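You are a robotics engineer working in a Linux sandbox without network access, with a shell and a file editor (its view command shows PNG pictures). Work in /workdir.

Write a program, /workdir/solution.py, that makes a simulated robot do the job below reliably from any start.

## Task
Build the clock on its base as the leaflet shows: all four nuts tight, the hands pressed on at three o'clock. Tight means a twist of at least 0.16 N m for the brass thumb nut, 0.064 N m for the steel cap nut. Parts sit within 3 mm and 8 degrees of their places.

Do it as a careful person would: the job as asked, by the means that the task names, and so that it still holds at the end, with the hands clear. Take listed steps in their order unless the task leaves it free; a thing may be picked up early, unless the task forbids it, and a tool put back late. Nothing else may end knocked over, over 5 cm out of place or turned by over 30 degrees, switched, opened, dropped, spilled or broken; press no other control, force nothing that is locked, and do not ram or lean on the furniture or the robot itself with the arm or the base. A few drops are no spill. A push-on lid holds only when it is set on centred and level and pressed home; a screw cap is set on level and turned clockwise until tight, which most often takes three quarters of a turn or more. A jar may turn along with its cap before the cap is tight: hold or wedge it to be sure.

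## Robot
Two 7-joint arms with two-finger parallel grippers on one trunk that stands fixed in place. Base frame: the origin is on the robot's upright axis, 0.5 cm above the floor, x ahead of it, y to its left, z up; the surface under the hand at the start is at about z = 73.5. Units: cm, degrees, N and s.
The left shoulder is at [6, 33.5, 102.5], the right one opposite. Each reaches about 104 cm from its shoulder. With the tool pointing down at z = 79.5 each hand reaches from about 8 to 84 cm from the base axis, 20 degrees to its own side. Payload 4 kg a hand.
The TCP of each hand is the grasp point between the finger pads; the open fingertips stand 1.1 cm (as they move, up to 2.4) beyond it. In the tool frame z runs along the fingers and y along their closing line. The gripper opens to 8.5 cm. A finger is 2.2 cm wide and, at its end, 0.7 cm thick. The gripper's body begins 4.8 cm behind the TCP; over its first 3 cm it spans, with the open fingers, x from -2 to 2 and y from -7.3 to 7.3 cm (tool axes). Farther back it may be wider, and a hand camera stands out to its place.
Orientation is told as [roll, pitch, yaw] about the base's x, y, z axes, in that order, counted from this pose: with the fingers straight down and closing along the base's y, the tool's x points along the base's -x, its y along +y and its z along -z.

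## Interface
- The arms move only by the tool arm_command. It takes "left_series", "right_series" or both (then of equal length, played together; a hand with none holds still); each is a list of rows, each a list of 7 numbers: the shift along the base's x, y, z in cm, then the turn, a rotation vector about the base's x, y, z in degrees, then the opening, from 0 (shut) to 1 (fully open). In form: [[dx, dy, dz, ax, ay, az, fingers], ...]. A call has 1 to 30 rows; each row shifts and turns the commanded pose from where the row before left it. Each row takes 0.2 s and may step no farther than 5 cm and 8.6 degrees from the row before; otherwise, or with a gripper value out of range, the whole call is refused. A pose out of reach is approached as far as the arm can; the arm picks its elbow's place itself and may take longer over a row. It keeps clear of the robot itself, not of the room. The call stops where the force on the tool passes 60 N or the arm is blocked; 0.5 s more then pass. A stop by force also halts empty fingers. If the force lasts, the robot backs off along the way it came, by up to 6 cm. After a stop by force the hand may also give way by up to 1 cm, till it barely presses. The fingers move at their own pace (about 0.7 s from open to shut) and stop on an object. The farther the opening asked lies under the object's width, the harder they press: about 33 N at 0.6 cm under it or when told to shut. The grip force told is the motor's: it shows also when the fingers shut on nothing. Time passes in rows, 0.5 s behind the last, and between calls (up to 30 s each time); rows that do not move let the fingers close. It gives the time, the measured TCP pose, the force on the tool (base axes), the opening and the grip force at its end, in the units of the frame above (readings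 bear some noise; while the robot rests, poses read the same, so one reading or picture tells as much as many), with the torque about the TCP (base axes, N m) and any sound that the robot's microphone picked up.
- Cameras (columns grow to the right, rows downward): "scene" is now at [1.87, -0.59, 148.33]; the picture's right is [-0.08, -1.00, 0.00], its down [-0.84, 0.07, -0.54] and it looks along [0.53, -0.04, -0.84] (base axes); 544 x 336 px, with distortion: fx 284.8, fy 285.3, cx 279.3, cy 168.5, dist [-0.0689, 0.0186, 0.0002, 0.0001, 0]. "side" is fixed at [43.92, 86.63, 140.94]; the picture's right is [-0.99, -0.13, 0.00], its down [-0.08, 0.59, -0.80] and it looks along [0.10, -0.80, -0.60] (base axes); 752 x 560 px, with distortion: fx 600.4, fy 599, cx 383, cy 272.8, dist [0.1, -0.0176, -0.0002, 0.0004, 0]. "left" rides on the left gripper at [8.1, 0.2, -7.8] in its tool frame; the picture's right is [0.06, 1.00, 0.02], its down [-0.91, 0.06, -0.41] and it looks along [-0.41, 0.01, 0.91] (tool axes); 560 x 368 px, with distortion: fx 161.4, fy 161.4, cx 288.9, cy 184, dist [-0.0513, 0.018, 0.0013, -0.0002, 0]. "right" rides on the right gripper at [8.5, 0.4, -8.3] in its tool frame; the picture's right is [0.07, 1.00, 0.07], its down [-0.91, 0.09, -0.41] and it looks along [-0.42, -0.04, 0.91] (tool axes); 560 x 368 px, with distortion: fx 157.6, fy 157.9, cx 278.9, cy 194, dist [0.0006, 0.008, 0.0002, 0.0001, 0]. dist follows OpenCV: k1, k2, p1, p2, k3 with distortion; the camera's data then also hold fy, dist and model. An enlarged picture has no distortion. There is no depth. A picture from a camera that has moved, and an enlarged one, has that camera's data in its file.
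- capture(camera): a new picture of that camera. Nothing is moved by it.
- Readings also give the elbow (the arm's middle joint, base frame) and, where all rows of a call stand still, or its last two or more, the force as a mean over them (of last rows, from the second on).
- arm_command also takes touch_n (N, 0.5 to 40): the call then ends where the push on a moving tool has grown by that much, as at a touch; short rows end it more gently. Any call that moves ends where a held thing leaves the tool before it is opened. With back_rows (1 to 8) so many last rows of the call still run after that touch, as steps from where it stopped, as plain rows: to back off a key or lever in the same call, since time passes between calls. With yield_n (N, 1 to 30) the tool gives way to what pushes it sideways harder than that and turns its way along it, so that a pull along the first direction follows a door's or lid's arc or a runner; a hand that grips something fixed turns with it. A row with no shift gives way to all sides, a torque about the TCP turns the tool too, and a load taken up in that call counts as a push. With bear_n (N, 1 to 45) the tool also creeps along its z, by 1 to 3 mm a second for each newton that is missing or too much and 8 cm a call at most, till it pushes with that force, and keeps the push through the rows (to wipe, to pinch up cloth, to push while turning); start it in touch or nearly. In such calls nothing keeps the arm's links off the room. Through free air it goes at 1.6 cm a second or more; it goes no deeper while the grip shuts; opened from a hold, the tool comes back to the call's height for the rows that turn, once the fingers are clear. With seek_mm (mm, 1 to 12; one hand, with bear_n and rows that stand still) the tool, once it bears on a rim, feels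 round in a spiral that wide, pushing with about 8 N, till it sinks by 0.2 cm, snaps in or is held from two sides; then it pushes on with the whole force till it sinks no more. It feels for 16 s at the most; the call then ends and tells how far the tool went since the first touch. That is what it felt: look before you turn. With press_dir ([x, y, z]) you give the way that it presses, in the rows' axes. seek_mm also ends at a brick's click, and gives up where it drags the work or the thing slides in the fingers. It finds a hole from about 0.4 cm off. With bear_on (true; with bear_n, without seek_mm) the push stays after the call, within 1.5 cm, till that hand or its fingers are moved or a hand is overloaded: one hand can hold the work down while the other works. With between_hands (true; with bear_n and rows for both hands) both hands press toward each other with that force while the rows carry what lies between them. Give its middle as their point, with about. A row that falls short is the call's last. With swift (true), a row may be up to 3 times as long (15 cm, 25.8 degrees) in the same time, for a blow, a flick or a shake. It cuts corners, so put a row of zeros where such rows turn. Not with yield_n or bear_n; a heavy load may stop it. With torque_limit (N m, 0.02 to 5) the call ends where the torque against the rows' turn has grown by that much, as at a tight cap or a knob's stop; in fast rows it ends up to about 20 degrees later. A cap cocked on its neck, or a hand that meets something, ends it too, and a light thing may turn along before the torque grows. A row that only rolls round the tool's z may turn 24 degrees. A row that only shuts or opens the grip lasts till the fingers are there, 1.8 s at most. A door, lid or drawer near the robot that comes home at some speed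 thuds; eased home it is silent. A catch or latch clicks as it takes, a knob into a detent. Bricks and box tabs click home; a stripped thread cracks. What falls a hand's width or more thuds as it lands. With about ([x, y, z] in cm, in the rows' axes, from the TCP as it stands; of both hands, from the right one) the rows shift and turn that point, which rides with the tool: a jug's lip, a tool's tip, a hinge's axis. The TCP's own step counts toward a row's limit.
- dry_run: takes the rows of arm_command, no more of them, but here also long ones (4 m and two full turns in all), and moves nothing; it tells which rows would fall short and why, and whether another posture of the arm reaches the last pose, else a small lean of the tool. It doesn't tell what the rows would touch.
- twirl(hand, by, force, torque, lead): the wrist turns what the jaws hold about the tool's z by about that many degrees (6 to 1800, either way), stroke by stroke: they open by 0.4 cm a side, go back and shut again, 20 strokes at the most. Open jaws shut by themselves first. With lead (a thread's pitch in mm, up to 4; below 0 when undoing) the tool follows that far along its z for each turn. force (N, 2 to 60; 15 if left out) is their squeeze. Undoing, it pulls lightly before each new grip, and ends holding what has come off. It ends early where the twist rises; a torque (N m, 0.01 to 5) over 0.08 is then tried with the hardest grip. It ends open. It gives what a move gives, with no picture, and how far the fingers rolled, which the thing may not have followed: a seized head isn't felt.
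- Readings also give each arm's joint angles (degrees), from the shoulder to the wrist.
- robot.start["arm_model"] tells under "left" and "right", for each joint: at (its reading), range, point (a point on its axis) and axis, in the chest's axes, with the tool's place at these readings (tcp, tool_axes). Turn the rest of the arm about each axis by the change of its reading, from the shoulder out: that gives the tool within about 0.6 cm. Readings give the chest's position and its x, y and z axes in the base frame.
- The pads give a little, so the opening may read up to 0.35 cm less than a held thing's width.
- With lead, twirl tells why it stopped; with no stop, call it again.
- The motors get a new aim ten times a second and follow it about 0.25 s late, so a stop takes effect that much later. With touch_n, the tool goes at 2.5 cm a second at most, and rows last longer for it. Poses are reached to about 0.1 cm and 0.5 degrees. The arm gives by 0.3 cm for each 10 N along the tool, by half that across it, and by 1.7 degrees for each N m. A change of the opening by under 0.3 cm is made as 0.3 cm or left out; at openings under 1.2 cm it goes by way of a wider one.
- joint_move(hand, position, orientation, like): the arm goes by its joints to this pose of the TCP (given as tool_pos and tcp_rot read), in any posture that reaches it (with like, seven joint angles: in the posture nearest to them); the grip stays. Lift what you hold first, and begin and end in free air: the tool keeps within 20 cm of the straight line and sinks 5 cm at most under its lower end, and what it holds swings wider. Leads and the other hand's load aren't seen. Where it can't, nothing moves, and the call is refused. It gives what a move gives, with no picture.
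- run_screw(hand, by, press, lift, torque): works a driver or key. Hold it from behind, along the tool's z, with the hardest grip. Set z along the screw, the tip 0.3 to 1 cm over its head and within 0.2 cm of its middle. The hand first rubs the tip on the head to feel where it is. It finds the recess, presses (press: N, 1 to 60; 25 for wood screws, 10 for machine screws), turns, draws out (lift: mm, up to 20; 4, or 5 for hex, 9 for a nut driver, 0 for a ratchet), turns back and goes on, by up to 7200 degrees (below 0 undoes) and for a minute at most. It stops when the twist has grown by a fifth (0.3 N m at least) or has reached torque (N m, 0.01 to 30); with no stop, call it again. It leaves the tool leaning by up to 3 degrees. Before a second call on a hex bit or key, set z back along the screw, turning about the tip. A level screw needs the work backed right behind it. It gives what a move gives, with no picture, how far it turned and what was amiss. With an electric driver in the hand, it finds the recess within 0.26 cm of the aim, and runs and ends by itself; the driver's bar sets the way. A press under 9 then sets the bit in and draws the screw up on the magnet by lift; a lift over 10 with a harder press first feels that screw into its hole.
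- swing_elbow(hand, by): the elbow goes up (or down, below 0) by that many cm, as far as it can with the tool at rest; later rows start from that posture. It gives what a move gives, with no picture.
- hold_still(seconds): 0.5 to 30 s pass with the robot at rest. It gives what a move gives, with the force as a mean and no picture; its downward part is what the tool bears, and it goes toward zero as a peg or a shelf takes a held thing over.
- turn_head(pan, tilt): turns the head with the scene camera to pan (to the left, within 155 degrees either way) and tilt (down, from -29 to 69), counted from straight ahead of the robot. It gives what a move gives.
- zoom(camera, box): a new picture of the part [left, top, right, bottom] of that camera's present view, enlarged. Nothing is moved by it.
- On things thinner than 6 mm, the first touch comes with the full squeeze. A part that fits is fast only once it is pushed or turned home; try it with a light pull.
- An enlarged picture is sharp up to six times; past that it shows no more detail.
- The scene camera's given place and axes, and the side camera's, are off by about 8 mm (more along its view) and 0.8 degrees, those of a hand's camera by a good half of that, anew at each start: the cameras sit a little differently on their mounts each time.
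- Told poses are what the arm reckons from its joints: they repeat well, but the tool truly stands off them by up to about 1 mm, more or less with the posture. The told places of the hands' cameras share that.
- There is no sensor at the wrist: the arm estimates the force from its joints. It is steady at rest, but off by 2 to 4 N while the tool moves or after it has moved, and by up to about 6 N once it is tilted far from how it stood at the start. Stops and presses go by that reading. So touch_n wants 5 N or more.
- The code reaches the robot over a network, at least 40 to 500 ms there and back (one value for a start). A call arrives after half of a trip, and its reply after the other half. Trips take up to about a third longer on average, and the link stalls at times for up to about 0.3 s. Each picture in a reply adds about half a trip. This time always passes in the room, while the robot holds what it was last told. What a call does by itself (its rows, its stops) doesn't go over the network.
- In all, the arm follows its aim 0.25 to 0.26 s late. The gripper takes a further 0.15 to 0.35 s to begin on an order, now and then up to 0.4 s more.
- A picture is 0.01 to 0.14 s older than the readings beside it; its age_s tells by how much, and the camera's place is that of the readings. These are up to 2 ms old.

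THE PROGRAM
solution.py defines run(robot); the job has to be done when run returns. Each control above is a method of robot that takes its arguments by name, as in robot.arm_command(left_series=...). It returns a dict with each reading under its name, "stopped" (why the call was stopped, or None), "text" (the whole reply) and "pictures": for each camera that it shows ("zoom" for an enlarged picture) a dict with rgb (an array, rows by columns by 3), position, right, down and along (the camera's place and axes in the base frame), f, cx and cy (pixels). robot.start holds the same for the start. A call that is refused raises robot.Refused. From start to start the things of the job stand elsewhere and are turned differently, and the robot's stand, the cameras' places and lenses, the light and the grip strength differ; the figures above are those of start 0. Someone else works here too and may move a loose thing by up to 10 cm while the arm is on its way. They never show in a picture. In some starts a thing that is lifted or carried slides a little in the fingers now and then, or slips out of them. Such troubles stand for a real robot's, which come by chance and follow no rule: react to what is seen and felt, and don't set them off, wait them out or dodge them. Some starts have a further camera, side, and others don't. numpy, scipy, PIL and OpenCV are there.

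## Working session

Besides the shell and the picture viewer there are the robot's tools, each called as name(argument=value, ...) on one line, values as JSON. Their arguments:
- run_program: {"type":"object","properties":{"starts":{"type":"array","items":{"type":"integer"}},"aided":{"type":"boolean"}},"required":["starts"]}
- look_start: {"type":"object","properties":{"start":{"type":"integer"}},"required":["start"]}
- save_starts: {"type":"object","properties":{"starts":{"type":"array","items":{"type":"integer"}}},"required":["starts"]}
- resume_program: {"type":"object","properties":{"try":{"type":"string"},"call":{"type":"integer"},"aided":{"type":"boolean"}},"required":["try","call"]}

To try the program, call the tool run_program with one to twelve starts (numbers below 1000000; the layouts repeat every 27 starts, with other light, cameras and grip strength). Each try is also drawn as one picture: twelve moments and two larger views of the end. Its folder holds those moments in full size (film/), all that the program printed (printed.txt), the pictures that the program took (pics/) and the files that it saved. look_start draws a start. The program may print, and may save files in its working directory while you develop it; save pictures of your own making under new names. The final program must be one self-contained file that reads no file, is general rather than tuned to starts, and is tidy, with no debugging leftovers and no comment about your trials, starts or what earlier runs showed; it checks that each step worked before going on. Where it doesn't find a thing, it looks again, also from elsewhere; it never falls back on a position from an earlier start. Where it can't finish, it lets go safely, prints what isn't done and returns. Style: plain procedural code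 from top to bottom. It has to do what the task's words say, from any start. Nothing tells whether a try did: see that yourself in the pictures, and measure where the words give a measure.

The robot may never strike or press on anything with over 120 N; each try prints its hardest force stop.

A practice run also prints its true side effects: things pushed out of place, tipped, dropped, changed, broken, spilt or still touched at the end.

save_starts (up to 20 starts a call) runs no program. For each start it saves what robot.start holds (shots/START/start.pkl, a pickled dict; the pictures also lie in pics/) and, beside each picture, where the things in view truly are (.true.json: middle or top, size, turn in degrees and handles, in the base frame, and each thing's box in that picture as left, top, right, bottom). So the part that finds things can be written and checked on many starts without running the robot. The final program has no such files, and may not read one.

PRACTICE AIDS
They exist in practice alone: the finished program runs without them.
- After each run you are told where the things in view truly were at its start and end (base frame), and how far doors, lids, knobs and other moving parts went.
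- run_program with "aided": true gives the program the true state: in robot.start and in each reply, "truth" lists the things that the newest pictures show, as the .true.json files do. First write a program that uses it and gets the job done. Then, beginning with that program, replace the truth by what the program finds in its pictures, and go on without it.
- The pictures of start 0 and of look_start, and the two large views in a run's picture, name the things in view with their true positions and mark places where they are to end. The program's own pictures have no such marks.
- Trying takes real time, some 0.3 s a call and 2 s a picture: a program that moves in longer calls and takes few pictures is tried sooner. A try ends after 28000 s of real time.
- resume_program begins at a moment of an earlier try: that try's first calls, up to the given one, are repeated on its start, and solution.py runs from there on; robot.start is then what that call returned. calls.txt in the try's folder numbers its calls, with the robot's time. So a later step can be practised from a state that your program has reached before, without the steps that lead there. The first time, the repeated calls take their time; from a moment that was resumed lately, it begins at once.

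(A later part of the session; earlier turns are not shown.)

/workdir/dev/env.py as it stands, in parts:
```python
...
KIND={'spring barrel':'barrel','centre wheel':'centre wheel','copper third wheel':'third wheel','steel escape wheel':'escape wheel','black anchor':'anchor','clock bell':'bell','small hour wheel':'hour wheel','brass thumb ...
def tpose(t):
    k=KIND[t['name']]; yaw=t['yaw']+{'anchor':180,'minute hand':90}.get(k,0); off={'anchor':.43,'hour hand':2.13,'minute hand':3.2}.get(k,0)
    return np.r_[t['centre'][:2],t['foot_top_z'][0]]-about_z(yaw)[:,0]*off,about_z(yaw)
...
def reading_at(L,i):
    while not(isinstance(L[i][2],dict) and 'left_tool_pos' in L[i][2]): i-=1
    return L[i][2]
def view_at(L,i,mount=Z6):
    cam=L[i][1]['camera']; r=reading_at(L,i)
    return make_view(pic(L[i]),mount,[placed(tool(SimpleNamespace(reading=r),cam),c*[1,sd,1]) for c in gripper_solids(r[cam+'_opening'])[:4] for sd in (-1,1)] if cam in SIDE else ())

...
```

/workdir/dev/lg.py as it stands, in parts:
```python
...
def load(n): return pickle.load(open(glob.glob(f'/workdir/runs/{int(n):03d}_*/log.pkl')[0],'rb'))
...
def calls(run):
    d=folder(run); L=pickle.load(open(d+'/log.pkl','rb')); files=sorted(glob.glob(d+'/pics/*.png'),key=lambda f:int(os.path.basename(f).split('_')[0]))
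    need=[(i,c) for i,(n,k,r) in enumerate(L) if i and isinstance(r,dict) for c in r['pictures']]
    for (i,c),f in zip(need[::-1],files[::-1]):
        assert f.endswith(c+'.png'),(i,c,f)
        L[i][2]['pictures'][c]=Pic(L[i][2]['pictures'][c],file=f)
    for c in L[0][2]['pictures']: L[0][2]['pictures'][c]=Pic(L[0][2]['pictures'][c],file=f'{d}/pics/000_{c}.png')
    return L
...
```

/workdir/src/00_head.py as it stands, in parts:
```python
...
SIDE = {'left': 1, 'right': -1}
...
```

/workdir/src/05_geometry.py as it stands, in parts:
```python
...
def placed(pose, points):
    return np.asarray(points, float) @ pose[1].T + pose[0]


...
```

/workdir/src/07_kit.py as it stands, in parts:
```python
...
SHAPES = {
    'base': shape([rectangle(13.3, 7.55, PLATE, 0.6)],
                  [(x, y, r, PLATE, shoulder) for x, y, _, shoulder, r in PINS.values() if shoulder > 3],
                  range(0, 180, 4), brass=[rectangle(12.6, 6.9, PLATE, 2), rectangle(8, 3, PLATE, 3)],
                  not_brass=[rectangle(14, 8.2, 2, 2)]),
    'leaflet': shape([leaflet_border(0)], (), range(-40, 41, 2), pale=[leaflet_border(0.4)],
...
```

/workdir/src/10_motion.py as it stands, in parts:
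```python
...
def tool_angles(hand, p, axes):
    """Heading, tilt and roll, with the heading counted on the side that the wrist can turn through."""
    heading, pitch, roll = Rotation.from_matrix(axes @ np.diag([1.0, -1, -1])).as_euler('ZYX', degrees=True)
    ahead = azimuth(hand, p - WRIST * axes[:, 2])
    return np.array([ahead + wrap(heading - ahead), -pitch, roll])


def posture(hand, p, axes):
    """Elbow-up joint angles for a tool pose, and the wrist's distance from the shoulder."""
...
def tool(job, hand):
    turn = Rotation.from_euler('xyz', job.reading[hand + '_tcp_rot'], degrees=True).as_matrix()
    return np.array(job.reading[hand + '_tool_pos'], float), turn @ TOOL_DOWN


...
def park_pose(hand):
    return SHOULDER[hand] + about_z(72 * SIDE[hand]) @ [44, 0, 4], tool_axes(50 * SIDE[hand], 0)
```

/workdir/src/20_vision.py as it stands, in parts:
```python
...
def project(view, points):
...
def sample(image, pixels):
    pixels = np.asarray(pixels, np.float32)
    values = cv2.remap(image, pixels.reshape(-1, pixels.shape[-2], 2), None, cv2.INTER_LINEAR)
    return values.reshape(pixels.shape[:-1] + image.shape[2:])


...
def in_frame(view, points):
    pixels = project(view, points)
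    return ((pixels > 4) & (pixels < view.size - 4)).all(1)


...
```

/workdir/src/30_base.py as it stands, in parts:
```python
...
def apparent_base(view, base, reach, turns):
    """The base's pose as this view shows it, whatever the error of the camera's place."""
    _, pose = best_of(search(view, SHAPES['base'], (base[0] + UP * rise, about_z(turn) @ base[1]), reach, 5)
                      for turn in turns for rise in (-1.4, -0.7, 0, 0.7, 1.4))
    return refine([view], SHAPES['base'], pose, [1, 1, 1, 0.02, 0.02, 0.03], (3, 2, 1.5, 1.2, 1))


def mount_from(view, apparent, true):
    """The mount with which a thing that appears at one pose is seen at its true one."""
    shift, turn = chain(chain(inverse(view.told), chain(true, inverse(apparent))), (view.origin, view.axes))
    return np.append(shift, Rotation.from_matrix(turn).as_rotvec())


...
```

View /tmp/a2.png

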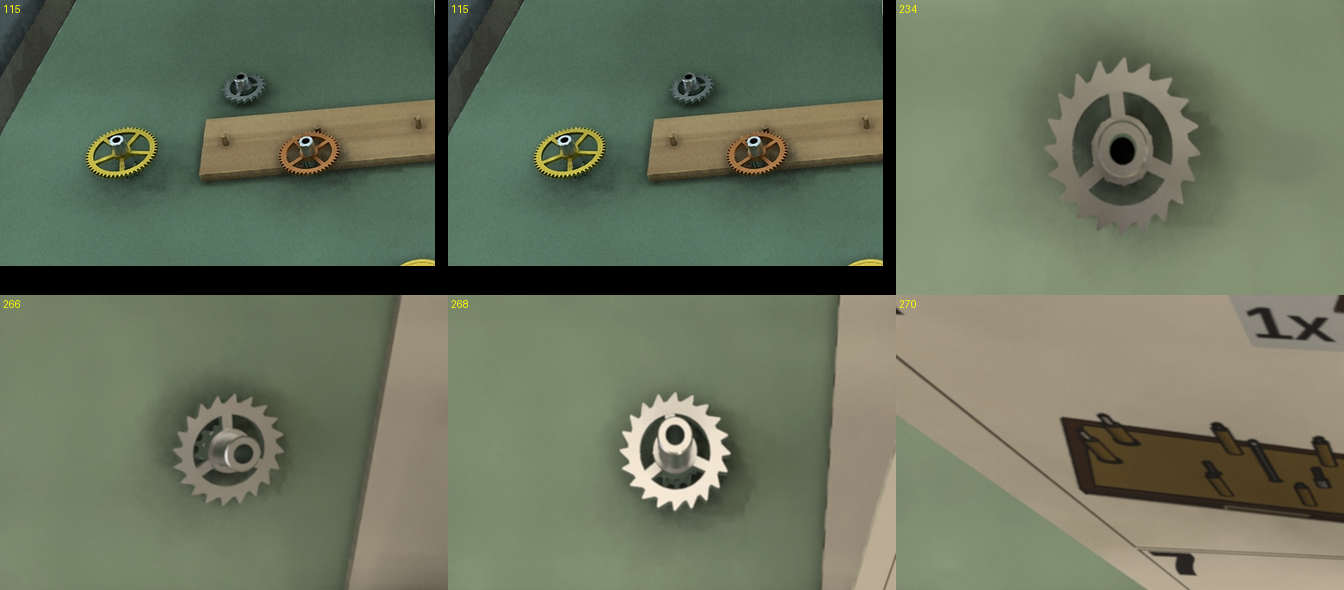

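```bash
cd /workdir && python3 - <<'E'
exec(open('/workdir/dev/env.py').read())
np.set_printoptions(precision=1)
L=calls('020_172')
print({k:[j['range'] for j in v['joints']] if 'joints' in v else list(v) for k,v in L[0][2]['arm_model'].items()})
for i in (940,960,970,972,974,975,976,977):
    if i<len(L):
        r=reading_at(L,i); t=tool(SimpleNamespace(reading=r),'left')
        print(i,L[i][0],t[0],tool_angles('left',*t),np.array(r['left_joint angles']),posture('left',*t)[0],r['left_elbow'])
print(L[975][2]['text'][-700:])
print(park_pose('left')[0],posture('left',*park_pose('left')))
import collections
for f in sorted(glob.glob('runs/020*')):
    L=pickle.load(open(f+'/log.pkl','rb'))
    print(f,[(i,L[i][1]['hand'][0],np.round(L[i][1]['position'][1]),round(L[i-1][2][L[i][1]['hand']+'_joint angles'][2]),round(norm(np.array(L[i][1]['position'])-L[i-1][2][L[i][1]['hand']+'_tool_pos']))) for i in range(3,len(L)) if L[i][0]=='joint_move'])
E
```

```text
{'left': ['at', 'range', 'point', 'axis', 'slides', 'tcp', 'tool_axes'], 'right': ['at', 'range', 'point', 'axis', 'slides', 'tcp', 'tool_axes']}
940 arm_command [ 19.7  75.1 106.4] [50.1 -0.   0.3] [ 62.3 -33.9 103.6  82.5  33.1  88.7  -6.9] [-71.7  17.9   0.   81.5   0.3  80.5  21.5] [-3.52, 53.9, 137.69]
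960 zoom [ 19.7  75.1 106.4] [50.1 -0.   0.3] [ 62.2 -33.9 103.6  82.5  33.1  88.7  -6.9] [-71.7  17.9   0.   81.5   0.3  80.5  21.5] [-3.52, 53.9, 137.69]
970 zoom [ 19.7  75.1 106.4] [50.1 -0.   0.3] [ 62.2 -33.9 103.6  82.5  33.1  88.7  -6.9] [-71.7  17.9   0.   81.5   0.3  80.5  21.5] [-3.52, 53.9, 137.69]
972 arm_command [ 19.7  75.1 106.4] [50.1 -0.   0.3] [ 62.2 -33.9 103.6  82.5  33.1  88.8  -6.9] [-71.7  17.9   0.   81.5   0.3  80.5  21.5] [-3.49, 54.0, 137.69]
974 arm_command [ 19.7  75.1 106.4] [50.1 -0.   0.3] [ 62.2 -33.9 103.6  82.6  33.1  88.7  -7. ] [-71.7  17.9   0.   81.5   0.3  80.5  21.5] [-3.5, 53.88, 137.7]
975 arm_command [74.4 10.  94. ] [-28.   14.6  -0.2] [175.5 -70.   93.9  46.6  76.2  86.7 -14.8] [17.6 52.7  0.  44.7 -3.  68.3 11.2] [45.28, 34.89, 117.5]
976 arm_command [74.4 10.  94. ] [-28.   14.6  -0.2] [175.5 -70.   93.9  46.6  76.2  86.7 -14.8] [17.6 52.7  0.  44.7 -3.  68.3 11.2] [45.28, 34.89, 117.5]
977 arm_command [ 19.5  75.2 106.4] [49.8 -0.  -0.1] [ 62.2 -50.1  79.6  82.5  50.7 102.7 -22.8] [-72.2  18.    0.   81.4  -0.1  80.6  22.4] [-8.01, 61.72, 129.9]
175.5, -70.0, 93.9, 46.6, 76.2, 86.7, -14.8]
left_elbow: [45.28, 34.89, 117.5]
left hand out of reach, approached as far as the arm can: row 22 (row 22: joint 1 at its end (1 is at the shoulder); short by 2.7 cm and 2.0 degrees)
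right_tool_pos: [19.54, -75.12, 106.48]
right_tcp_rot: [0.1, 0.1, 130.1]
right_force: [1.4, -0.1, 1.6]
right_moment: [0.09, 0.23, 0.12]
right_opening: 8.51
right_grasp_force: 0.1
right_joint angles: [-66.6, 18.1, 8.2, 81.2, -2.5, 80.8, 24.8]
right_elbow: [10.7, -45.28, 142.39]
left joints allow a turn about the tool's z of: [190.0, -160.0]
chest position: [-0.01, 0.0, 102.49]
chest axes: [[1.0, 0.0, 0.0], [0.0, 1.0, 0.0], [0.0, 0.0, 1.0]]
head pan, tilt: [-0.1, 51.9]
[ 19.6  75.1 106.5] (array([-72. ,  18. ,   0. ,  81.3,   0. ,  80.7,  22. ]), np.float64(56.19165863364418))
runs/020_start115 []
runs/020_start140 [(295, 'r', np.float64(-75.0), -87, 21)]
runs/020_start165 [(195, 'l', np.float64(75.0), -86, 15), (730, 'l', np.float64(-12.0), 94, 16)]
runs/020_start166 []
runs/020_start168 []
runs/020_start171 [(401, 'l', np.float64(75.0), -90, 15)]
runs/020_start172 []
runs/020_start173 []
runs/020_start174 [(809, 'l', np.float64(75.0), -87, 17)]
runs/020_start175 [(356, 'l', np.float64(75.0), -84, 16), (388, 'r', np.float64(-75.0), -88, 15)]
```

```bash
cd /workdir && python3 - <<'E'
exec(open('/workdir/dev/env.py').read())
np.set_printoptions(precision=0)
for f in ['runs/020_start172','runs/020_start175']:
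    L=pickle.load(open(f+'/log.pkl','rb'))
    if '172' in f: print(np.array(L[0][2]['arm_model']['left']['range']).T, np.array(L[0][2]['arm_model']['left']['axis'])[:3])
    for h in SIDE:
        last=None
        for i in range(len(L)):
            r=reading_at(L,i); q=np.array(r[h+'_joint angles']); t=tool(SimpleNamespace(reading=r),h)
            if last is None or abs(q[2]-last[0][2])>25:
                print(f[-3:],h,i,L[i][0][:5],'from',last and (last[0][:3],last[1][0]),'to',q[:3],t[0],tool_angles(h,*t)[:2],'nom',posture(h,*t)[0][:2])
            last=q,t
E
```

```text
[[-175. -126. -175.    2. -175. -117. -175.]
 [ 175.  126.  175.  145.  175.  117.  175.]] [[ 0.  0. -1.]
 [ 0.  1.  0.]
 [ 0. -0.  1.]]
172 left 0 start from None to [ 19.  22. -20.] [ 45.   9. 108.] [-180.   -0.] nom [32. 21.]
172 left 8 arm_c from (array([-70.,  18.,   4.]), array([ 20.,  75., 106.])) to [ 35.  62. -22.] [59. -8. 93.] [69.  5.] nom [40. 61.]
172 left 33 arm_c from (array([ 11.,  48., -39.]), array([69., -4., 93.])) to [  1.  67. -72.] [70. -2. 93.] [-76.  25.] nom [20. 54.]
172 left 171 arm_c from (array([-11.,  56., -61.]), array([65.,  2., 90.])) to [ 14.  42. -22.] [68. 15. 90.] [20. 32.] nom [28. 40.]
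172 left 203 arm_c from (array([ 42.,  57., -23.]), array([ 62., -12.,  90.])) to [-59.  49. -67.] [58. 44. 90.] [-30.  22.] nom [-21.  30.]
172 left 552 arm_c from (array([ 15.,  68., -34.]), array([69.,  6., 85.])) to [ 11.  74. -64.] [69.  6. 85.] [-150.   -0.] nom [24. 65.]
172 left 554 arm_c from (array([ 11.,  74., -64.]), array([69.,  6., 84.])) to [35. 68. 47.] [69.  6. 85.] [102.  -0.] nom [24. 64.]
172 left 556 arm_c from (array([35., 68., 47.]), array([69.,  6., 85.])) to [ 13.  69. -44.] [69.  6. 85.] [-150.    0.] nom [23. 65.]
172 left 558 arm_c from (array([ 13.,  69., -44.]), array([69.,  6., 84.])) to [36. 68. 49.] [69.  6. 84.] [103.   0.] nom [24. 65.]
172 left 559 arm_c from (array([36., 68., 49.]), array([69.,  6., 84.])) to [ 12.  70. -49.] [69.  6. 85.] [-150.   -0.] nom [24. 65.]
172 left 561 arm_c from (array([ 12.,  70., -49.]), array([69.,  6., 84.])) to [34. 67. 42.] [69.  6. 84.] [102.  -0.] nom [24. 64.]
172 left 564 arm_c from (array([34., 66., 41.]), array([69.,  6., 84.])) to [ 12.  71. -51.] [69.  6. 84.] [-149.   -0.] nom [24. 64.]
172 left 566 arm_c from (array([ 12.,  71., -51.]), array([69.,  6., 84.])) to [36. 68. 50.] [69.  6. 84.] [102.   0.] nom [24. 65.]
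172 left 569 arm_c from (array([36., 68., 49.]), array([69.,  6., 84.])) to [ 12.  70. -49.] [69.  6. 84.] [-150.    0.] nom [24. 65.]
172 left 571 arm_c from (array([ 12.,  70., -49.]), array([69.,  6., 84.])) to [34. 67. 44.] [69.  6. 84.] [103.  -0.] nom [24. 65.]
172 left 572 arm_c from (array([34., 67., 44.]), array([69.,  6., 84.])) to [ 14.  69. -43.] [69.  6. 84.] [-150.   -0.] nom [24. 65.]
172 left 574 arm_c from (array([ 14.,  69., -43.]), array([69.,  6., 84.])) to [36. 68. 52.] [69.  6. 84.] [102.   0.] nom [24. 65.]
172 left 576 arm_c from (array([36., 69., 52.]), array([69.,  6., 84.])) to [ 14.  69. -41.] [69.  6. 84.] [-150.    0.] nom [24. 65.]
172 left 578 arm_c from (array([ 14.,  69., -41.]), array([69.,  6., 84.])) to [35. 68. 46.] [69.  6. 84.] [103.  -0.] nom [23. 65.]
172 left 580 arm_c from (array([35., 67., 46.]), array([69.,  6., 84.])) to [ 12.  70. -48.] [69.  6. 84.] [-149.   -0.] nom [24. 65.]
172 left 582 arm_c from (array([ 12.,  70., -48.]), array([69.,  6., 84.])) to [34. 67. 44.] [69.  6. 84.] [102.   0.] nom [24. 65.]
172 left 583 arm_c from (array([34., 67., 44.]), array([69.,  6., 84.])) to [ 13.  70. -45.] [69.  6. 84.] [-67.   0.] nom [23. 65.]
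172 left 585 arm_c from (array([ 13.,  70., -45.]), array([69.,  6., 84.])) to [35. 67. 44.] [69.  6. 84.] [102.  -0.] nom [24. 65.]
172 left 615 arm_c from (array([48., 54., 48.]), array([60.,  4., 90.])) to [42. 61. 21.] [ 68. -15.  94.] [-38.  20.] nom [38. 62.]
172 left 657 arm_c from (array([35., 39., 22.]), array([66.,  9., 90.])) to [53. 63. 51.] [67. -1. 90.] [41. 22.] nom [39. 59.]
172 left 667 arm_c from (array([44., 71., 50.]), array([74.,  5., 83.])) to [13. 67. -3.] [74.  5. 83.] [-86.  22.] nom [14. 67.]
172 left 669 arm_c from (array([13., 67., -3.]), array([74.,  5., 83.])) to [44. 71. 51.] [74.  5. 83.] [40. 22.] nom [31. 67.]
172 left 671 arm_c from (array([44., 70., 50.]), array([74.,  5., 83.])) to [12. 67. -3.] [74.  5. 83.] [-86.  22.] nom [13. 67.]
172 left 673 arm_c from (array([12., 67., -3.]), array([74.,  6., 83.])) to [44. 71. 50.] [74.  5. 83.] [41. 22.] nom [31. 67.]
172 left 677 arm_c from (array([44., 71., 50.]), array([74.,  5., 83.])) to [13. 67. -2.] [74.  5. 83.] [-85.  22.] nom [14. 67.]
172 left 679 arm_c from (array([13., 67., -2.]), array([74.,  5., 83.])) to [44. 71. 51.] [74.  5. 83.] [41. 22.] nom [31. 67.]
172 left 680 arm_c from (array([44., 71., 51.]), array([74.,  5., 83.])) to [13. 67. -2.] [74.  5. 83.] [-85.  22.] nom [14. 67.]
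172 left 682 arm_c from (array([13., 67., -2.]), array([74.,  5., 83.])) to [44. 70. 49.] [74.  5. 83.] [40. 22.] nom [31. 67.]
172 left 684 arm_c from (array([44., 70., 49.]), array([74.,  5., 83.])) to [13. 67. -2.] [74.  5. 83.] [-86.  22.] nom [14. 67.]
172 left 686 arm_c from (array([13., 67., -2.]), array([74.,  5., 83.])) to [44. 70. 49.] [74.  5. 83.] [40. 22.] nom [31. 67.]
172 left 687 arm_c from (array([44., 70., 49.]), array([74.,  5., 83.])) to [13. 67. -1.] [74.  5. 83.] [-86.  22.] nom [14. 67.]
172 left 689 arm_c from (array([13., 67., -1.]), array([74.,  5., 83.])) to [44. 71. 50.] [74.  5. 83.] [41. 22.] nom [31. 67.]
172 left 691 arm_c from (array([44., 71., 50.]), array([74.,  5., 83.])) to [13. 67. -1.] [74.  5. 83.] [-85.  22.] nom [14. 67.]
172 left 693 arm_c from (array([13., 67., -1.]), array([74.,  5., 83.])) to [44. 71. 50.] [74.  5. 83.] [40. 22.] nom [31. 67.]
172 left 694 arm_c from (array([44., 71., 50.]), array([74.,  5., 83.])) to [13. 67. -1.] [74.  5. 83.] [-86.  22.] nom [14. 67.]
172 left 696 arm_c from (array([13., 67., -0.]), array([74.,  6., 83.])) to [44. 71. 50.] [74.  5. 83.] [41. 22.] nom [31. 67.]
172 left 698 arm_c from (array([44., 71., 50.]), array([74.,  5., 83.])) to [13. 67. -0.] [74.  5. 83.] [-86.  22.] nom [14. 67.]
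172 left 700 arm_c from (array([13., 66., -0.]), array([74.,  5., 83.])) to [44. 71. 50.] [74.  5. 83.] [41. 22.] nom [31. 67.]
172 left 701 arm_c from (array([44., 71., 50.]), array([74.,  5., 83.])) to [13. 67. -0.] [74.  5. 83.] [-85.  22.] nom [14. 67.]
172 left 703 arm_c from (array([13., 67., -0.]), array([74.,  5., 83.])) to [44. 71. 50.] [74.  5. 83.] [40. 22.] nom [31. 67.]
172 left 704 arm_c from (array([44., 71., 50.]), array([74.,  5., 83.])) to [13. 67. -1.] [74.  6. 83.] [-86.  22.] nom [13. 67.]
172 left 706 arm_c from (array([13., 67., -1.]), array([74.,  6., 83.])) to [44. 71. 50.] [74.  5. 83.] [40. 22.] nom [31. 67.]
172 left 708 arm_c from (array([44., 71., 50.]), array([74.,  5., 83.])) to [13. 67. -1.] [74.  5. 83.] [-86.  22.] nom [14. 67.]
172 left 710 arm_c from (array([13., 67., -1.]), array([74.,  5., 83.])) to [44. 71. 50.] [74.  5. 83.] [41. 22.] nom [31. 67.]
172 left 713 arm_c from (array([44., 71., 50.]), array([74.,  5., 83.])) to [13. 67. -0.] [74.  5. 83.] [-85.  22.] nom [14. 68.]
172 left 715 arm_c from (array([13., 67., -0.]), array([74.,  5., 83.])) to [44. 71. 50.] [74.  5. 83.] [41. 22.] nom [31. 67.]
172 left 717 arm_c from (array([44., 71., 50.]), array([74.,  5., 83.])) to [13. 67. -1.] [74.  5. 83.] [-85.  22.] nom [14. 67.]
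172 left 719 arm_c from (array([13., 67., -1.]), array([74.,  5., 83.])) to [44. 71. 50.] [74.  5. 83.] [41. 22.] nom [31. 67.]
172 left 720 arm_c from (array([44., 71., 50.]), array([74.,  5., 83.])) to [13. 67. -1.] [74.  5. 83.] [-86.  22.] nom [14. 67.]
172 left 722 arm_c from (array([13., 67., -1.]), array([74.,  5., 83.])) to [44. 71. 51.] [74.  5. 83.] [41. 22.] nom [31. 67.]
172 left 723 arm_c from (array([44., 71., 51.]), array([74.,  5., 83.])) to [13. 68. -1.] [74.  5. 83.] [-86.  22.] nom [14. 68.]
172 left 725 arm_c from (array([13., 68., -1.]), array([74.,  5., 83.])) to [44. 71. 52.] [74.  5. 83.] [41. 22.] nom [31. 67.]
172 left 727 arm_c from (array([44., 71., 51.]), array([74.,  5., 83.])) to [13. 67. -1.] [74.  5. 83.] [-85.  22.] nom [14. 67.]
172 left 729 arm_c from (array([13., 67., -2.]), array([74.,  5., 83.])) to [44. 71. 52.] [74.  5. 83.] [40. 22.] nom [31. 67.]
172 left 808 arm_c from (array([49., 50., 40.]), array([63., -1., 90.])) to [-30.  29.  70.] [ 20.  75. 107.] [50. -0.] nom [-72.  18.]
172 left 884 arm_c from (array([-29.,  29.,  71.]), array([ 20.,  75., 107.])) to [32. 57. 41.] [74.  6. 94.] [-32.  15.] nom [20. 55.]
172 left 890 arm_c from (array([56., 57., 43.]), array([ 61., -16.,  94.])) to [ 62. -34. 104.] [ 20.  75. 106.] [50. -0.] nom [-72.  18.]
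172 right 0 start from None to [-26.  17. -60.] [ 41. -21. 108.] [180.   0.] nom [20.  9.]
172 right 2 joint from (array([-26.,  17., -60.]), array([ 41., -21., 108.])) to [-70.  18.   3.] [ 20. -75. 106.] [-50.  -0.] nom [-72.  18.]
172 right 72 arm_c from (array([  3.,  39., -33.]), array([68., -7., 94.])) to [-15.  62. -71.] [69. -9. 93.] [68. 25.] nom [11. 45.]
172 right 431 arm_c from (array([ -1.,  70., -55.]), array([ 72., -18.,  85.])) to [28. 66. 51.] [ 72. -18.  85.] [-113.   -0.] nom [13. 62.]
172 right 433 arm_c from (array([28., 66., 51.]), array([ 72., -18.,  84.])) to [ -0.  68. -50.] [ 72. -18.  84.] [140.   0.] nom [13. 62.]
172 right 435 arm_c from (array([  0.,  68., -50.]), array([ 72., -18.,  85.])) to [26. 66. 47.] [ 72. -18.  85.] [-113.    0.] nom [13. 62.]
172 right 437 arm_c from (array([26., 66., 47.]), array([ 72., -18.,  84.])) to [  0.  68. -50.] [ 72. -18.  84.] [140.  -0.] nom [13. 61.]
172 right 438 arm_c from (array([  0.,  68., -50.]), array([ 72., -18.,  84.])) to [27. 65. 47.] [ 72. -18.  84.] [-113.   -0.] nom [13. 62.]
172 right 440 arm_c from (array([27., 66., 47.]), array([ 72., -18.,  84.])) to [  0.  68. -50.] [ 72. -18.  84.] [140.  -0.] nom [13. 61.]
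172 right 444 arm_c from (array([  0.,  68., -50.]), array([ 72., -18.,  84.])) to [27. 66. 47.] [ 72. -18.  84.] [-112.    0.] nom [13. 62.]
172 right 446 arm_c from (array([27., 66., 47.]), array([ 72., -18.,  84.])) to [  0.  68. -48.] [ 72. -18.  84.] [140.  -0.] nom [13. 62.]
172 right 449 arm_c from (array([  0.,  68., -48.]), array([ 72., -18.,  84.])) to [29. 67. 55.] [ 72. -18.  84.] [-113.   -0.] nom [13. 62.]
172 right 451 arm_c from (array([28., 67., 55.]), array([ 72., -18.,  84.])) to [  1.  68. -46.] [ 72. -18.  84.] [140.  -0.] nom [13. 62.]
172 right 452 arm_c from (array([  1.,  68., -46.]), array([ 72., -18.,  84.])) to [28. 66. 50.] [ 72. -18.  84.] [-113.   -0.] nom [13. 62.]
172 right 454 arm_c from (array([28., 66., 50.]), array([ 72., -18.,  84.])) to [ -0.  69. -51.] [ 72. -18.  84.] [139.  -0.] nom [13. 62.]
172 right 455 arm_c from (array([ -0.,  69., -51.]), array([ 72., -18.,  84.])) to [28. 67. 55.] [ 72. -18.  84.] [-113.   -0.] nom [13. 62.]
172 right 457 arm_c from (array([29., 67., 55.]), array([ 72., -18.,  84.])) to [  0.  68. -46.] [ 72. -18.  84.] [140.   0.] nom [13. 62.]
172 right 460 arm_c from (array([  1.,  68., -46.]), array([ 72., -18.,  84.])) to [28. 67. 52.] [ 72. -18.  84.] [-113.   -0.] nom [13. 62.]
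172 right 462 arm_c from (array([28., 67., 52.]), array([ 72., -18.,  84.])) to [  1.  68. -46.] [ 72. -18.  84.] [140.   0.] nom [13. 62.]
172 right 465 arm_c from (array([  1.,  68., -45.]), array([ 72., -18.,  84.])) to [27. 66. 47.] [ 72. -18.  84.] [-30.   0.] nom [13. 62.]
172 right 467 arm_c from (array([27., 66., 47.]), array([ 72., -18.,  84.])) to [  0.  68. -48.] [ 72. -18.  84.] [139.  -0.] nom [13. 62.]
172 right 514 arm_c from (array([10., 40., -1.]), array([ 54., -30.,  79.])) to [ 18.  48. -31.] [61.  2. 90.] [26. 12.] nom [33. 45.]
172 right 539 arm_c from (array([ 18.,  48., -30.]), array([61.,  2., 90.])) to [-70.  18.   3.] [ 20. -75. 106.] [-50.  -0.] nom [-72.  18.]
172 right 883 arm_c from (array([ 14.,  49., -19.]), array([ 63., -10.,  91.])) to [-61.  19.  16.] [ 20. -75. 107.] [-50.  -0.] nom [-72.  18.]
172 right 891 arm_c from (array([-61.,  19.,  16.]), array([ 20., -75., 107.])) to [  7.  42. -21.] [ 63. -12.  90.] [39. 12.] nom [18. 40.]
172 right 951 arm_c from (array([-9., 60., 14.]), array([ 68., -50.,  79.])) to [  7.  53. -35.] [ 63. -10.  88.] [119.  -0.] nom [22. 49.]
172 right 974 arm_c from (array([  7.,  59., -34.]), array([ 68., -15.,  90.])) to [-67.  18.   8.] [ 20. -75. 106.] [-50.   0.] nom [-72.  18.]
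175 left 0 start from None to [-20.  20. -60.] [ 42.  18. 107.] [-180.   -0.] nom [23. 12.]
175 left 1 joint from (array([-20.,  20., -60.]), array([ 42.,  18., 107.])) to [-70.  18.   4.] [ 20.  75. 107.] [50. -0.] nom [-72.  18.]
175 left 45 arm_c from (array([  5.,  40., -35.]), array([66.,  4., 93.])) to [-13.  58. -64.] [67.  7. 94.] [-70.  25.] nom [13. 43.]
175 left 249 arm_c from (array([ -2.,  39., -22.]), array([54., 27., 81.])) to [ -1.  56. -58.] [63.  4. 92.] [-58.  12.] nom [23. 44.]
175 left 311 arm_c from (array([-104.,   25.,  -49.]), array([ 20.,  75., 106.])) to [-108.  -51. -125.] [ 48. -13.  91.] [-50.  12.] nom [48. 41.]
175 left 354 arm_c from (array([-130.,  -49., -138.]), array([50.,  9., 80.])) to [-175.  -32.  -84.] [ 26.  61. 103.] [19.  0.] nom [-54.   6.]
175 left 356 joint from (array([-175.,  -32.,  -84.]), array([ 26.,  61., 103.])) to [-72.  18.   1.] [ 20.  75. 106.] [50.  0.] nom [-72.  18.]
175 left 389 arm_c from (array([-72.,  18.,   1.]), array([ 20.,  75., 107.])) to [ 15.  46. -45.] [49. -0. 91.] [-99.  -0.] nom [38. 39.]
175 left 438 arm_c from (array([ 10.,  54., -43.]), array([60.,  5., 91.])) to [-74.  19.  -3.] [ 20.  75. 106.] [50. -0.] nom [-72.  18.]
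175 left 592 arm_c from (array([  5.,  45., -20.]), array([62., 18., 91.])) to [26. 56.  9.] [67.  7. 91.] [110.   0.] nom [23. 57.]
175 left 607 arm_c from (array([18., 60.,  9.]), array([70., 15., 85.])) to [  2.  67. -49.] [70. 15. 85.] [-142.   -0.] nom [16. 60.]
175 left 609 arm_c from (array([  2.,  67., -49.]), array([70., 15., 85.])) to [31. 65. 52.] [71. 15. 85.] [111.  -0.] nom [16. 60.]
175 left 611 arm_c from (array([31., 65., 51.]), array([70., 15., 85.])) to [  2.  67. -48.] [70. 15. 85.] [-141.   -0.] nom [16. 60.]
175 left 613 arm_c from (array([  2.,  67., -48.]), array([71., 15., 85.])) to [31. 65. 52.] [70. 15. 85.] [111.  -0.] nom [16. 60.]
175 left 615 arm_c from (array([31., 65., 51.]), array([71., 15., 85.])) to [  2.  67. -49.] [71. 15. 85.] [-142.   -0.] nom [16. 60.]
175 left 617 arm_c from (array([  2.,  67., -49.]), array([71., 15., 85.])) to [32. 66. 54.] [70. 15. 85.] [110.   0.] nom [16. 60.]
175 left 618 arm_c from (array([32., 66., 54.]), array([70., 15., 85.])) to [  1.  68. -52.] [71. 15. 85.] [-142.   -0.] nom [16. 60.]
175 left 620 arm_c from (array([  1.,  68., -52.]), array([70., 15., 85.])) to [31. 65. 52.] [71. 15. 85.] [110.   0.] nom [16. 60.]
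175 left 623 arm_c from (array([31., 65., 52.]), array([70., 15., 85.])) to [  2.  66. -47.] [71. 15. 85.] [-142.   -0.] nom [16. 60.]
175 left 625 arm_c from (array([  2.,  67., -47.]), array([71., 15., 85.])) to [30. 64. 48.] [70. 15. 85.] [110.   0.] nom [16. 60.]
175 left 626 arm_c from (array([30., 64., 48.]), array([70., 15., 85.])) to [  2.  67. -49.] [71. 15. 85.] [-142.    0.] nom [16. 60.]
175 left 628 arm_c from (array([  2.,  67., -49.]), array([71., 15., 85.])) to [32. 66. 54.] [70. 15. 85.] [110.   0.] nom [16. 60.]
175 left 630 arm_c from (array([32., 66., 54.]), array([71., 15., 85.])) to [  2.  68. -50.] [70. 15. 85.] [-141.    0.] nom [16. 60.]
175 left 632 arm_c from (array([  2.,  68., -50.]), array([71., 15., 84.])) to [30. 64. 48.] [70. 15. 85.] [110.  -0.] nom [16. 60.]
175 left 633 arm_c from (array([30., 64., 48.]), array([70., 15., 85.])) to [  2.  66. -47.] [70. 15. 85.] [-142.   -0.] nom [16. 60.]
175 left 635 arm_c from (array([  2.,  66., -47.]), array([70., 15., 85.])) to [30. 65. 49.] [70. 15. 84.] [111.   0.] nom [16. 60.]
175 left 636 arm_c from (array([30., 65., 49.]), array([70., 15., 84.])) to [  1.  67. -50.] [71. 15. 85.] [-59.   0.] nom [16. 60.]
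175 left 638 arm_c from (array([  1.,  67., -49.]), array([71., 15., 84.])) to [32. 66. 56.] [71. 15. 84.] [110.  -0.] nom [16. 60.]
175 left 667 arm_c from (array([58., 66., 24.]), array([ 59., -30.,  80.])) to [55. 68. 67.] [69.  6. 91.] [52. 32.] nom [37. 60.]
175 left 708 arm_c from (array([34., 70., 54.]), array([75., 13., 84.])) to [16. 66. 21.] [75. 13. 84.] [-79.  12.] nom [11. 66.]
175 left 710 arm_c from (array([16., 66., 21.]), array([75., 14., 84.])) to [34. 70. 53.] [75. 13. 84.] [47. 12.] nom [21. 66.]
175 left 713 arm_c from (array([34., 70., 53.]), array([75., 13., 84.])) to [16. 66. 21.] [75. 13. 84.] [-79.  12.] nom [11. 66.]
175 left 715 arm_c from (array([16., 66., 21.]), array([75., 13., 84.])) to [34. 70. 53.] [75. 13. 84.] [47. 12.] nom [21. 66.]
175 left 716 arm_c from (array([34., 70., 53.]), array([75., 13., 84.])) to [16. 67. 21.] [75. 13. 84.] [-79.  12.] nom [11. 67.]
175 left 718 arm_c from (array([16., 66., 21.]), array([75., 13., 84.])) to [33. 70. 52.] [75. 13. 84.] [47. 12.] nom [21. 66.]
175 left 720 arm_c from (array([33., 70., 52.]), array([75., 13., 84.])) to [16. 66. 20.] [75. 14. 84.] [-79.  12.] nom [11. 66.]
175 left 722 arm_c from (array([16., 67., 20.]), array([75., 13., 84.])) to [34. 70. 53.] [75. 13. 83.] [47. 12.] nom [21. 66.]
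175 left 725 arm_c from (array([34., 70., 52.]), array([75., 13., 83.])) to [16. 66. 21.] [75. 13. 83.] [-79.  12.] nom [11. 66.]
175 left 727 arm_c from (array([16., 66., 21.]), array([75., 13., 84.])) to [34. 70. 53.] [75. 13. 83.] [47. 12.] nom [21. 66.]
175 left 728 arm_c from (array([34., 70., 53.]), array([75., 13., 83.])) to [16. 67. 21.] [75. 13. 83.] [-80.  12.] nom [11. 67.]
175 left 730 arm_c from (array([16., 67., 22.]), array([75., 13., 83.])) to [34. 70. 54.] [75. 13. 83.] [47. 12.] nom [21. 66.]
175 left 732 arm_c from (array([34., 70., 53.]), array([75., 13., 84.])) to [16. 66. 22.] [75. 14. 84.] [-79.  12.] nom [11. 66.]
175 left 734 arm_c from (array([16., 66., 22.]), array([75., 13., 84.])) to [34. 70. 53.] [75. 13. 83.] [47. 12.] nom [21. 66.]
175 left 736 arm_c from (array([34., 70., 53.]), array([75., 13., 83.])) to [16. 66. 20.] [75. 13. 83.] [-79.  12.] nom [11. 66.]
175 left 738 arm_c from (array([16., 66., 20.]), array([75., 13., 83.])) to [34. 70. 52.] [75. 13. 83.] [47. 12.] nom [21. 66.]
175 left 739 arm_c from (array([34., 70., 52.]), array([75., 13., 83.])) to [17. 66. 22.] [75. 13. 83.] [-79.  12.] nom [11. 66.]
175 left 741 arm_c from (array([17., 66., 22.]), array([75., 13., 83.])) to [34. 70. 54.] [75. 13. 83.] [47. 12.] nom [21. 66.]
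175 left 745 arm_c from (array([34., 70., 53.]), array([75., 13., 83.])) to [16. 67. 22.] [75. 13. 83.] [-79.  12.] nom [11. 67.]
175 left 747 arm_c from (array([16., 67., 22.]), array([75., 13., 83.])) to [34. 71. 54.] [75. 13. 83.] [47. 12.] nom [21. 67.]
175 left 749 arm_c from (array([34., 71., 54.]), array([75., 13., 83.])) to [17. 66. 22.] [75. 13. 83.] [-79.  12.] nom [11. 66.]
175 left 751 arm_c from (array([17., 66., 22.]), array([75., 13., 83.])) to [34. 70. 54.] [75. 13. 83.] [47. 12.] nom [21. 66.]
175 left 754 arm_c from (array([34., 70., 54.]), array([75., 13., 83.])) to [17. 66. 22.] [75. 13. 83.] [-79.  12.] nom [11. 66.]
175 left 756 arm_c from (array([17., 66., 22.]), array([75., 13., 83.])) to [34. 70. 52.] [75. 13. 83.] [47. 12.] nom [21. 66.]
175 left 757 arm_c from (array([34., 70., 52.]), array([75., 13., 83.])) to [16. 67. 22.] [75. 13. 83.] [-79.  12.] nom [11. 67.]
175 left 759 arm_c from (array([16., 67., 22.]), array([75., 13., 83.])) to [33. 71. 53.] [75. 13. 83.] [47. 12.] nom [21. 67.]
175 left 760 arm_c from (array([33., 71., 53.]), array([75., 13., 83.])) to [17. 66. 21.] [75. 13. 83.] [-79.  12.] nom [11. 66.]
175 left 762 arm_c from (array([17., 66., 21.]), array([75., 13., 83.])) to [34. 70. 53.] [75. 13. 83.] [47. 12.] nom [21. 66.]
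175 left 763 arm_c from (array([34., 70., 53.]), array([75., 13., 83.])) to [17. 66. 22.] [75. 13. 83.] [-79.  12.] nom [11. 66.]
175 left 765 arm_c from (array([17., 66., 22.]), array([75., 13., 83.])) to [34. 71. 54.] [75. 13. 83.] [47. 12.] nom [21. 66.]
175 left 768 arm_c from (array([34., 71., 54.]), array([75., 13., 83.])) to [17. 66. 22.] [75. 13. 83.] [-79.  12.] nom [11. 66.]
175 left 770 arm_c from (array([17., 66., 22.]), array([75., 13., 83.])) to [34. 70. 53.] [75. 13. 83.] [47. 12.] nom [21. 66.]
175 left 771 arm_c from (array([34., 70., 53.]), array([75., 13., 83.])) to [17. 67. 22.] [75. 13. 83.] [-79.  12.] nom [11. 66.]
175 left 773 arm_c from (array([17., 67., 22.]), array([75., 13., 83.])) to [34. 70. 53.] [75. 13. 83.] [47. 12.] nom [21. 66.]
175 left 1005 arm_c from (array([41., 35., 34.]), array([61.,  9., 93.])) to [38. 62. 65.] [67. 12. 91.] [101.  -0.] nom [19. 54.]
175 left 1021 arm_c from (array([36., 70., 62.]), array([69.,  3., 89.])) to [ 18.  69. -40.] [69.  4. 89.] [-151.   -0.] nom [25. 66.]
175 left 1023 arm_c from (array([ 18.,  69., -40.]), array([69.,  3., 88.])) to [32. 66. 38.] [69.  4. 89.] [101.  -0.] nom [25. 65.]
175 left 1024 arm_c from (array([32., 66., 38.]), array([69.,  4., 89.])) to [ 18.  68. -39.] [69.  4. 89.] [-151.   -0.] nom [25. 65.]
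175 left 1026 arm_c from (array([ 18.,  68., -38.]), array([69.,  4., 88.])) to [31. 66. 32.] [69.  3. 88.] [101.   0.] nom [25. 66.]
175 left 1027 arm_c from (array([31., 66., 32.]), array([69.,  3., 88.])) to [ 19.  67. -32.] [69.  4. 88.] [-151.   -0.] nom [25. 65.]
175 left 1029 arm_c from (array([ 19.,  67., -32.]), array([69.,  3., 88.])) to [33. 66. 38.] [69.  3. 88.] [101.   0.] nom [25. 66.]
175 left 1030 arm_c from (array([33., 66., 38.]), array([69.,  3., 88.])) to [ 18.  69. -42.] [69.  4. 88.] [-151.   -0.] nom [25. 65.]
175 left 1032 arm_c from (array([ 18.,  69., -42.]), array([69.,  4., 88.])) to [32. 66. 35.] [69.  4. 88.] [101.   0.] nom [25. 66.]
175 left 1033 arm_c from (array([32., 66., 35.]), array([69.,  4., 88.])) to [ 18.  69. -40.] [69.  4. 88.] [-151.    0.] nom [25. 65.]
175 left 1035 arm_c from (array([ 18.,  69., -40.]), array([69.,  3., 88.])) to [34. 67. 43.] [69.  4. 88.] [101.   0.] nom [25. 65.]
175 left 1037 arm_c from (array([33., 67., 43.]), array([69.,  3., 88.])) to [ 18.  68. -38.] [69.  4. 88.] [-152.    0.] nom [25. 66.]
175 left 1039 arm_c from (array([ 18.,  68., -38.]), array([69.,  3., 88.])) to [32. 65. 31.] [69.  3. 88.] [101.  -0.] nom [25. 65.]
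175 left 1040 arm_c from (array([32., 65., 31.]), array([69.,  3., 88.])) to [ 18.  68. -40.] [69.  4. 88.] [-152.   -1.] nom [26. 65.]
175 left 1042 arm_c from (array([ 18.,  68., -40.]), array([69.,  4., 88.])) to [34. 67. 44.] [69.  3. 88.] [101.   0.] nom [25. 65.]
175 left 1043 arm_c from (array([34., 67., 44.]), array([69.,  3., 88.])) to [ 18.  68. -36.] [69.  4. 88.] [-151.    0.] nom [25. 65.]
175 left 1045 arm_c from (array([ 18.,  68., -36.]), array([69.,  4., 88.])) to [34. 67. 44.] [69.  3. 88.] [101.   0.] nom [25. 66.]
175 left 1047 arm_c from (array([34., 67., 44.]), array([69.,  3., 88.])) to [ 18.  68. -36.] [69.  3. 88.] [-68.   0.] nom [25. 65.]
175 left 1049 arm_c from (array([ 18.,  68., -36.]), array([69.,  3., 88.])) to [34. 66. 40.] [69.  4. 88.] [101.  -0.] nom [25. 65.]
175 left 1161 arm_c from (array([33., 66., 39.]), array([69.,  4., 88.])) to [ 18.  68. -37.] [69.  4. 88.] [-104.   -0.] nom [25. 65.]
175 left 1163 arm_c from (array([ 18.,  68., -37.]), array([69.,  4., 88.])) to [33. 66. 38.] [69.  4. 88.] [100.  -0.] nom [25. 65.]
175 left 1181 arm_c from (array([46., 52., 40.]), array([60.,  2., 92.])) to [40. 45. 10.] [62. -6. 94.] [-35.  15.] nom [35. 45.]
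175 left 1183 arm_c from (array([40., 45., 10.]), array([62., -6., 94.])) to [-35.  24.  57.] [ 20.  75. 106.] [50. -0.] nom [-72.  18.]
175 right 0 start from None to [-16.  29. -52.] [ 50. -21. 105.] [180.  -0.] nom [16. 21.]
175 right 2 joint from (array([-16.,  29., -52.]), array([ 50., -21., 105.])) to [-71.  18.   2.] [ 20. -75. 106.] [-50.  -0.] nom [-72.  18.]
175 right 89 arm_c from (array([  7.,  45., -40.]), array([67.,  2., 93.])) to [ -4.  66. -74.] [68. -1. 94.] [76. 25.] nom [19. 49.]
175 right 380 arm_c from (array([-103.,   25.,  -49.]), array([ 20., -75., 106.])) to [-86. -70. -77.] [39. 15. 94.] [44. 15.] nom [58. 33.]
175 right 388 joint from (array([-175.,  -28.,  -88.]), array([ 27., -63., 104.])) to [-71.  18.   1.] [ 20. -75. 107.] [-50.  -0.] nom [-72.  18.]
175 right 439 arm_c from (array([-71.,  18.,   1.]), array([ 20., -75., 107.])) to [-10.  21. -39.] [ 38. -21.  91.] [20. -0.] nom [21. 16.]
175 right 481 arm_c from (array([  7.,  46., -30.]), array([ 59., -12.,  91.])) to [ -6.  56. -58.] [ 63. -16.  91.] [148.  -0.] nom [17. 45.]
175 right 497 arm_c from (array([  7.,  67., -52.]), array([67., -8., 85.])) to [38. 64. 50.] [67. -8. 85.] [-104.   -0.] nom [22. 59.]
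175 right 499 arm_c from (array([38., 64., 50.]), array([67., -8., 85.])) to [  6.  67. -54.] [67. -8. 85.] [149.  -0.] nom [22. 59.]
175 right 502 arm_c from (array([  6.,  67., -53.]), array([67., -8., 85.])) to [38. 64. 50.] [67. -8. 85.] [-103.   -0.] nom [22. 59.]
175 right 504 arm_c from (array([38., 64., 50.]), array([67., -8., 85.])) to [  6.  67. -54.] [67. -8. 85.] [148.  -0.] nom [22. 59.]
175 right 505 arm_c from (array([  6.,  67., -54.]), array([67., -8., 85.])) to [38. 64. 50.] [67. -8. 85.] [-104.   -0.] nom [22. 59.]
175 right 507 arm_c from (array([38., 64., 50.]), array([67., -8., 85.])) to [  6.  67. -54.] [67. -8. 85.] [148.   0.] nom [22. 59.]
175 right 508 arm_c from (array([  6.,  67., -54.]), array([67., -8., 85.])) to [38. 64. 51.] [67. -8. 85.] [-104.    0.] nom [22. 59.]
175 right 510 arm_c from (array([38., 64., 51.]), array([67., -8., 85.])) to [  6.  67. -54.] [67. -8. 85.] [148.  -0.] nom [22. 59.]
175 right 511 arm_c from (array([  6.,  67., -54.]), array([67., -8., 85.])) to [38. 64. 51.] [67. -8. 85.] [-104.    0.] nom [22. 59.]
175 right 513 arm_c from (array([38., 64., 51.]), array([67., -8., 85.])) to [  7.  67. -51.] [67. -8. 85.] [148.  -0.] nom [22. 59.]
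175 right 516 arm_c from (array([  7.,  66., -51.]), array([67., -8., 85.])) to [40. 66. 58.] [67. -8. 85.] [-103.   -0.] nom [22. 59.]
175 right 518 arm_c from (array([40., 66., 58.]), array([67., -8., 85.])) to [  7.  66. -49.] [67. -8. 85.] [148.   0.] nom [22. 59.]
175 right 520 arm_c from (array([  7.,  66., -49.]), array([67., -8., 85.])) to [39. 65. 53.] [67. -8. 85.] [-104.    0.] nom [22. 59.]
175 right 522 arm_c from (array([39., 65., 53.]), array([67., -8., 85.])) to [  6.  68. -56.] [67. -8. 85.] [148.  -0.] nom [22. 59.]
175 right 524 arm_c from (array([  6.,  68., -56.]), array([67., -8., 85.])) to [39. 64. 51.] [67. -8. 85.] [-104.   -0.] nom [22. 59.]
175 right 526 arm_c from (array([39., 64., 51.]), array([67., -8., 84.])) to [  7.  66. -51.] [67. -8. 85.] [148.  -0.] nom [22. 59.]
175 right 529 arm_c from (array([  7.,  66., -50.]), array([67., -8., 85.])) to [40. 66. 56.] [67. -8. 85.] [-20.  -0.] nom [22. 59.]
175 right 531 arm_c from (array([40., 66., 56.]), array([67., -8., 85.])) to [  5.  70. -62.] [67. -8. 84.] [148.  -0.] nom [22. 59.]
175 right 921 arm_c from (array([ -3.,  41., -44.]), array([ 62., -12.,  94.])) to [-79.  47. -78.] [ 40. -47.  91.] [78. 12.] nom [-32.  21.]
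175 right 932 arm_c from (array([-59.,  52., -61.]), array([ 42., -39.,  80.])) to [ 21.  50. -35.] [60.  5. 91.] [19. 12.] nom [37. 46.]
```

```bash
cd /workdir
cat > dev/t_col.py <<'E'
exec(open('/workdir/dev/env.py').read())
np.set_printoptions(precision=2)
out=[]
for f in sorted(glob.glob('runs/01[4-9]*')+glob.glob('runs/020*')):
    run=f[5:8]+'_'+f.split('start')[1]
    if run.split('_')[1] in [o['start'] for o in out]: continue
    try: L=calls(run)
    except Exception as e: continue
    heads=[i for i in range(len(L)) if L[i][0]=='turn_head']
    if len(heads)<3: continue
    a=heads[2]; b=a+1
    while L[b][0] in('zoom','capture'): b+=1
    T=L[a+1][2].get('truth')
    if not T: continue
    tb=[t for t in T if t['name']=='clock base'][0]; base=tpose(tb)
    v=view_at(L,a-1); s,ap=apparent_base(v,base,4,(-2,0,2)); mount=mount_from(v,ap,base)
    out.append(dict(run=run,start=run.split('_')[1],base=base,mount=mount,a=a,b=b,truth=[(KIND[t['name']],tpose(t)) for t in T if t['name'] in KIND]))
pickle.dump(out,open('/workdir/dev/surveys.pkl','wb'))
def chroma(v,P):
    c=np.log(np.median(sample(v.rgb.astype(np.float32),project(v,P)),0)+6); return np.array([c[0]-c[1],c[1]-c[2]])
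R=[]
for o in out:
    L=calls(o['run']); V=[view_at(L,i,o['mount']) for i in range(o['a']+4,o['b'])]
    row=[chroma(view_at(L,o['a']-1,o['mount']),placed(o['base'],SHAPES['base'].patches[0][1]))]
    for kind in ('centre wheel','third wheel','thumb nut','barrel','escape wheel'):
        P=placed(dict(o['truth'])[kind],SHAPES[kind].patches[0][1]); v=[v for v in V if in_frame(v,P).all()]
        row.append(chroma(v[0],P) if v else [np.nan]*2)
    R.append(np.concatenate(row))
R=np.array(R); print(len(R),'plate centre third nut barrel escape (r-g,g-b)')
for n,f in (('mean',np.nanmean),('sd',np.nanstd),('min',np.nanmin),('max',np.nanmax)): print(n,f(R,0))
D=R-np.tile(R[:,:2]-R[:,:2].mean(0),6)
for n,f in (('sd',np.nanstd),('min',np.nanmin),('max',np.nanmax)): print('bal',n,f(D,0))
E
python3 dev/t_col.py 2>&1 | tail -12
```

```text
28 plate centre third nut barrel escape (r-g,g-b)
mean [ 0.23  0.67  0.19  0.84  0.44  0.41  0.21  0.9   0.22  0.9  -0.03  0.03]
sd [0.06 0.1  0.09 0.19 0.14 0.1  0.06 0.17 0.06 0.13 0.07 0.05]
min [ 0.1   0.5  -0.07  0.22 -0.13  0.17  0.07  0.43  0.09  0.71 -0.21 -0.11]
max [0.34 0.91 0.35 1.17 0.64 0.61 0.34 1.26 0.33 1.12 0.11 0.14]
bal sd [0.   0.   0.06 0.18 0.12 0.11 0.03 0.12 0.03 0.1  0.04 0.1 ]
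bal min [ 0.23  0.67 -0.03  0.36 -0.08  0.12  0.14  0.57  0.17  0.73 -0.15 -0.19]
bal max [0.23 0.67 0.26 1.15 0.54 0.6  0.27 1.08 0.27 1.13 0.03 0.27]
```

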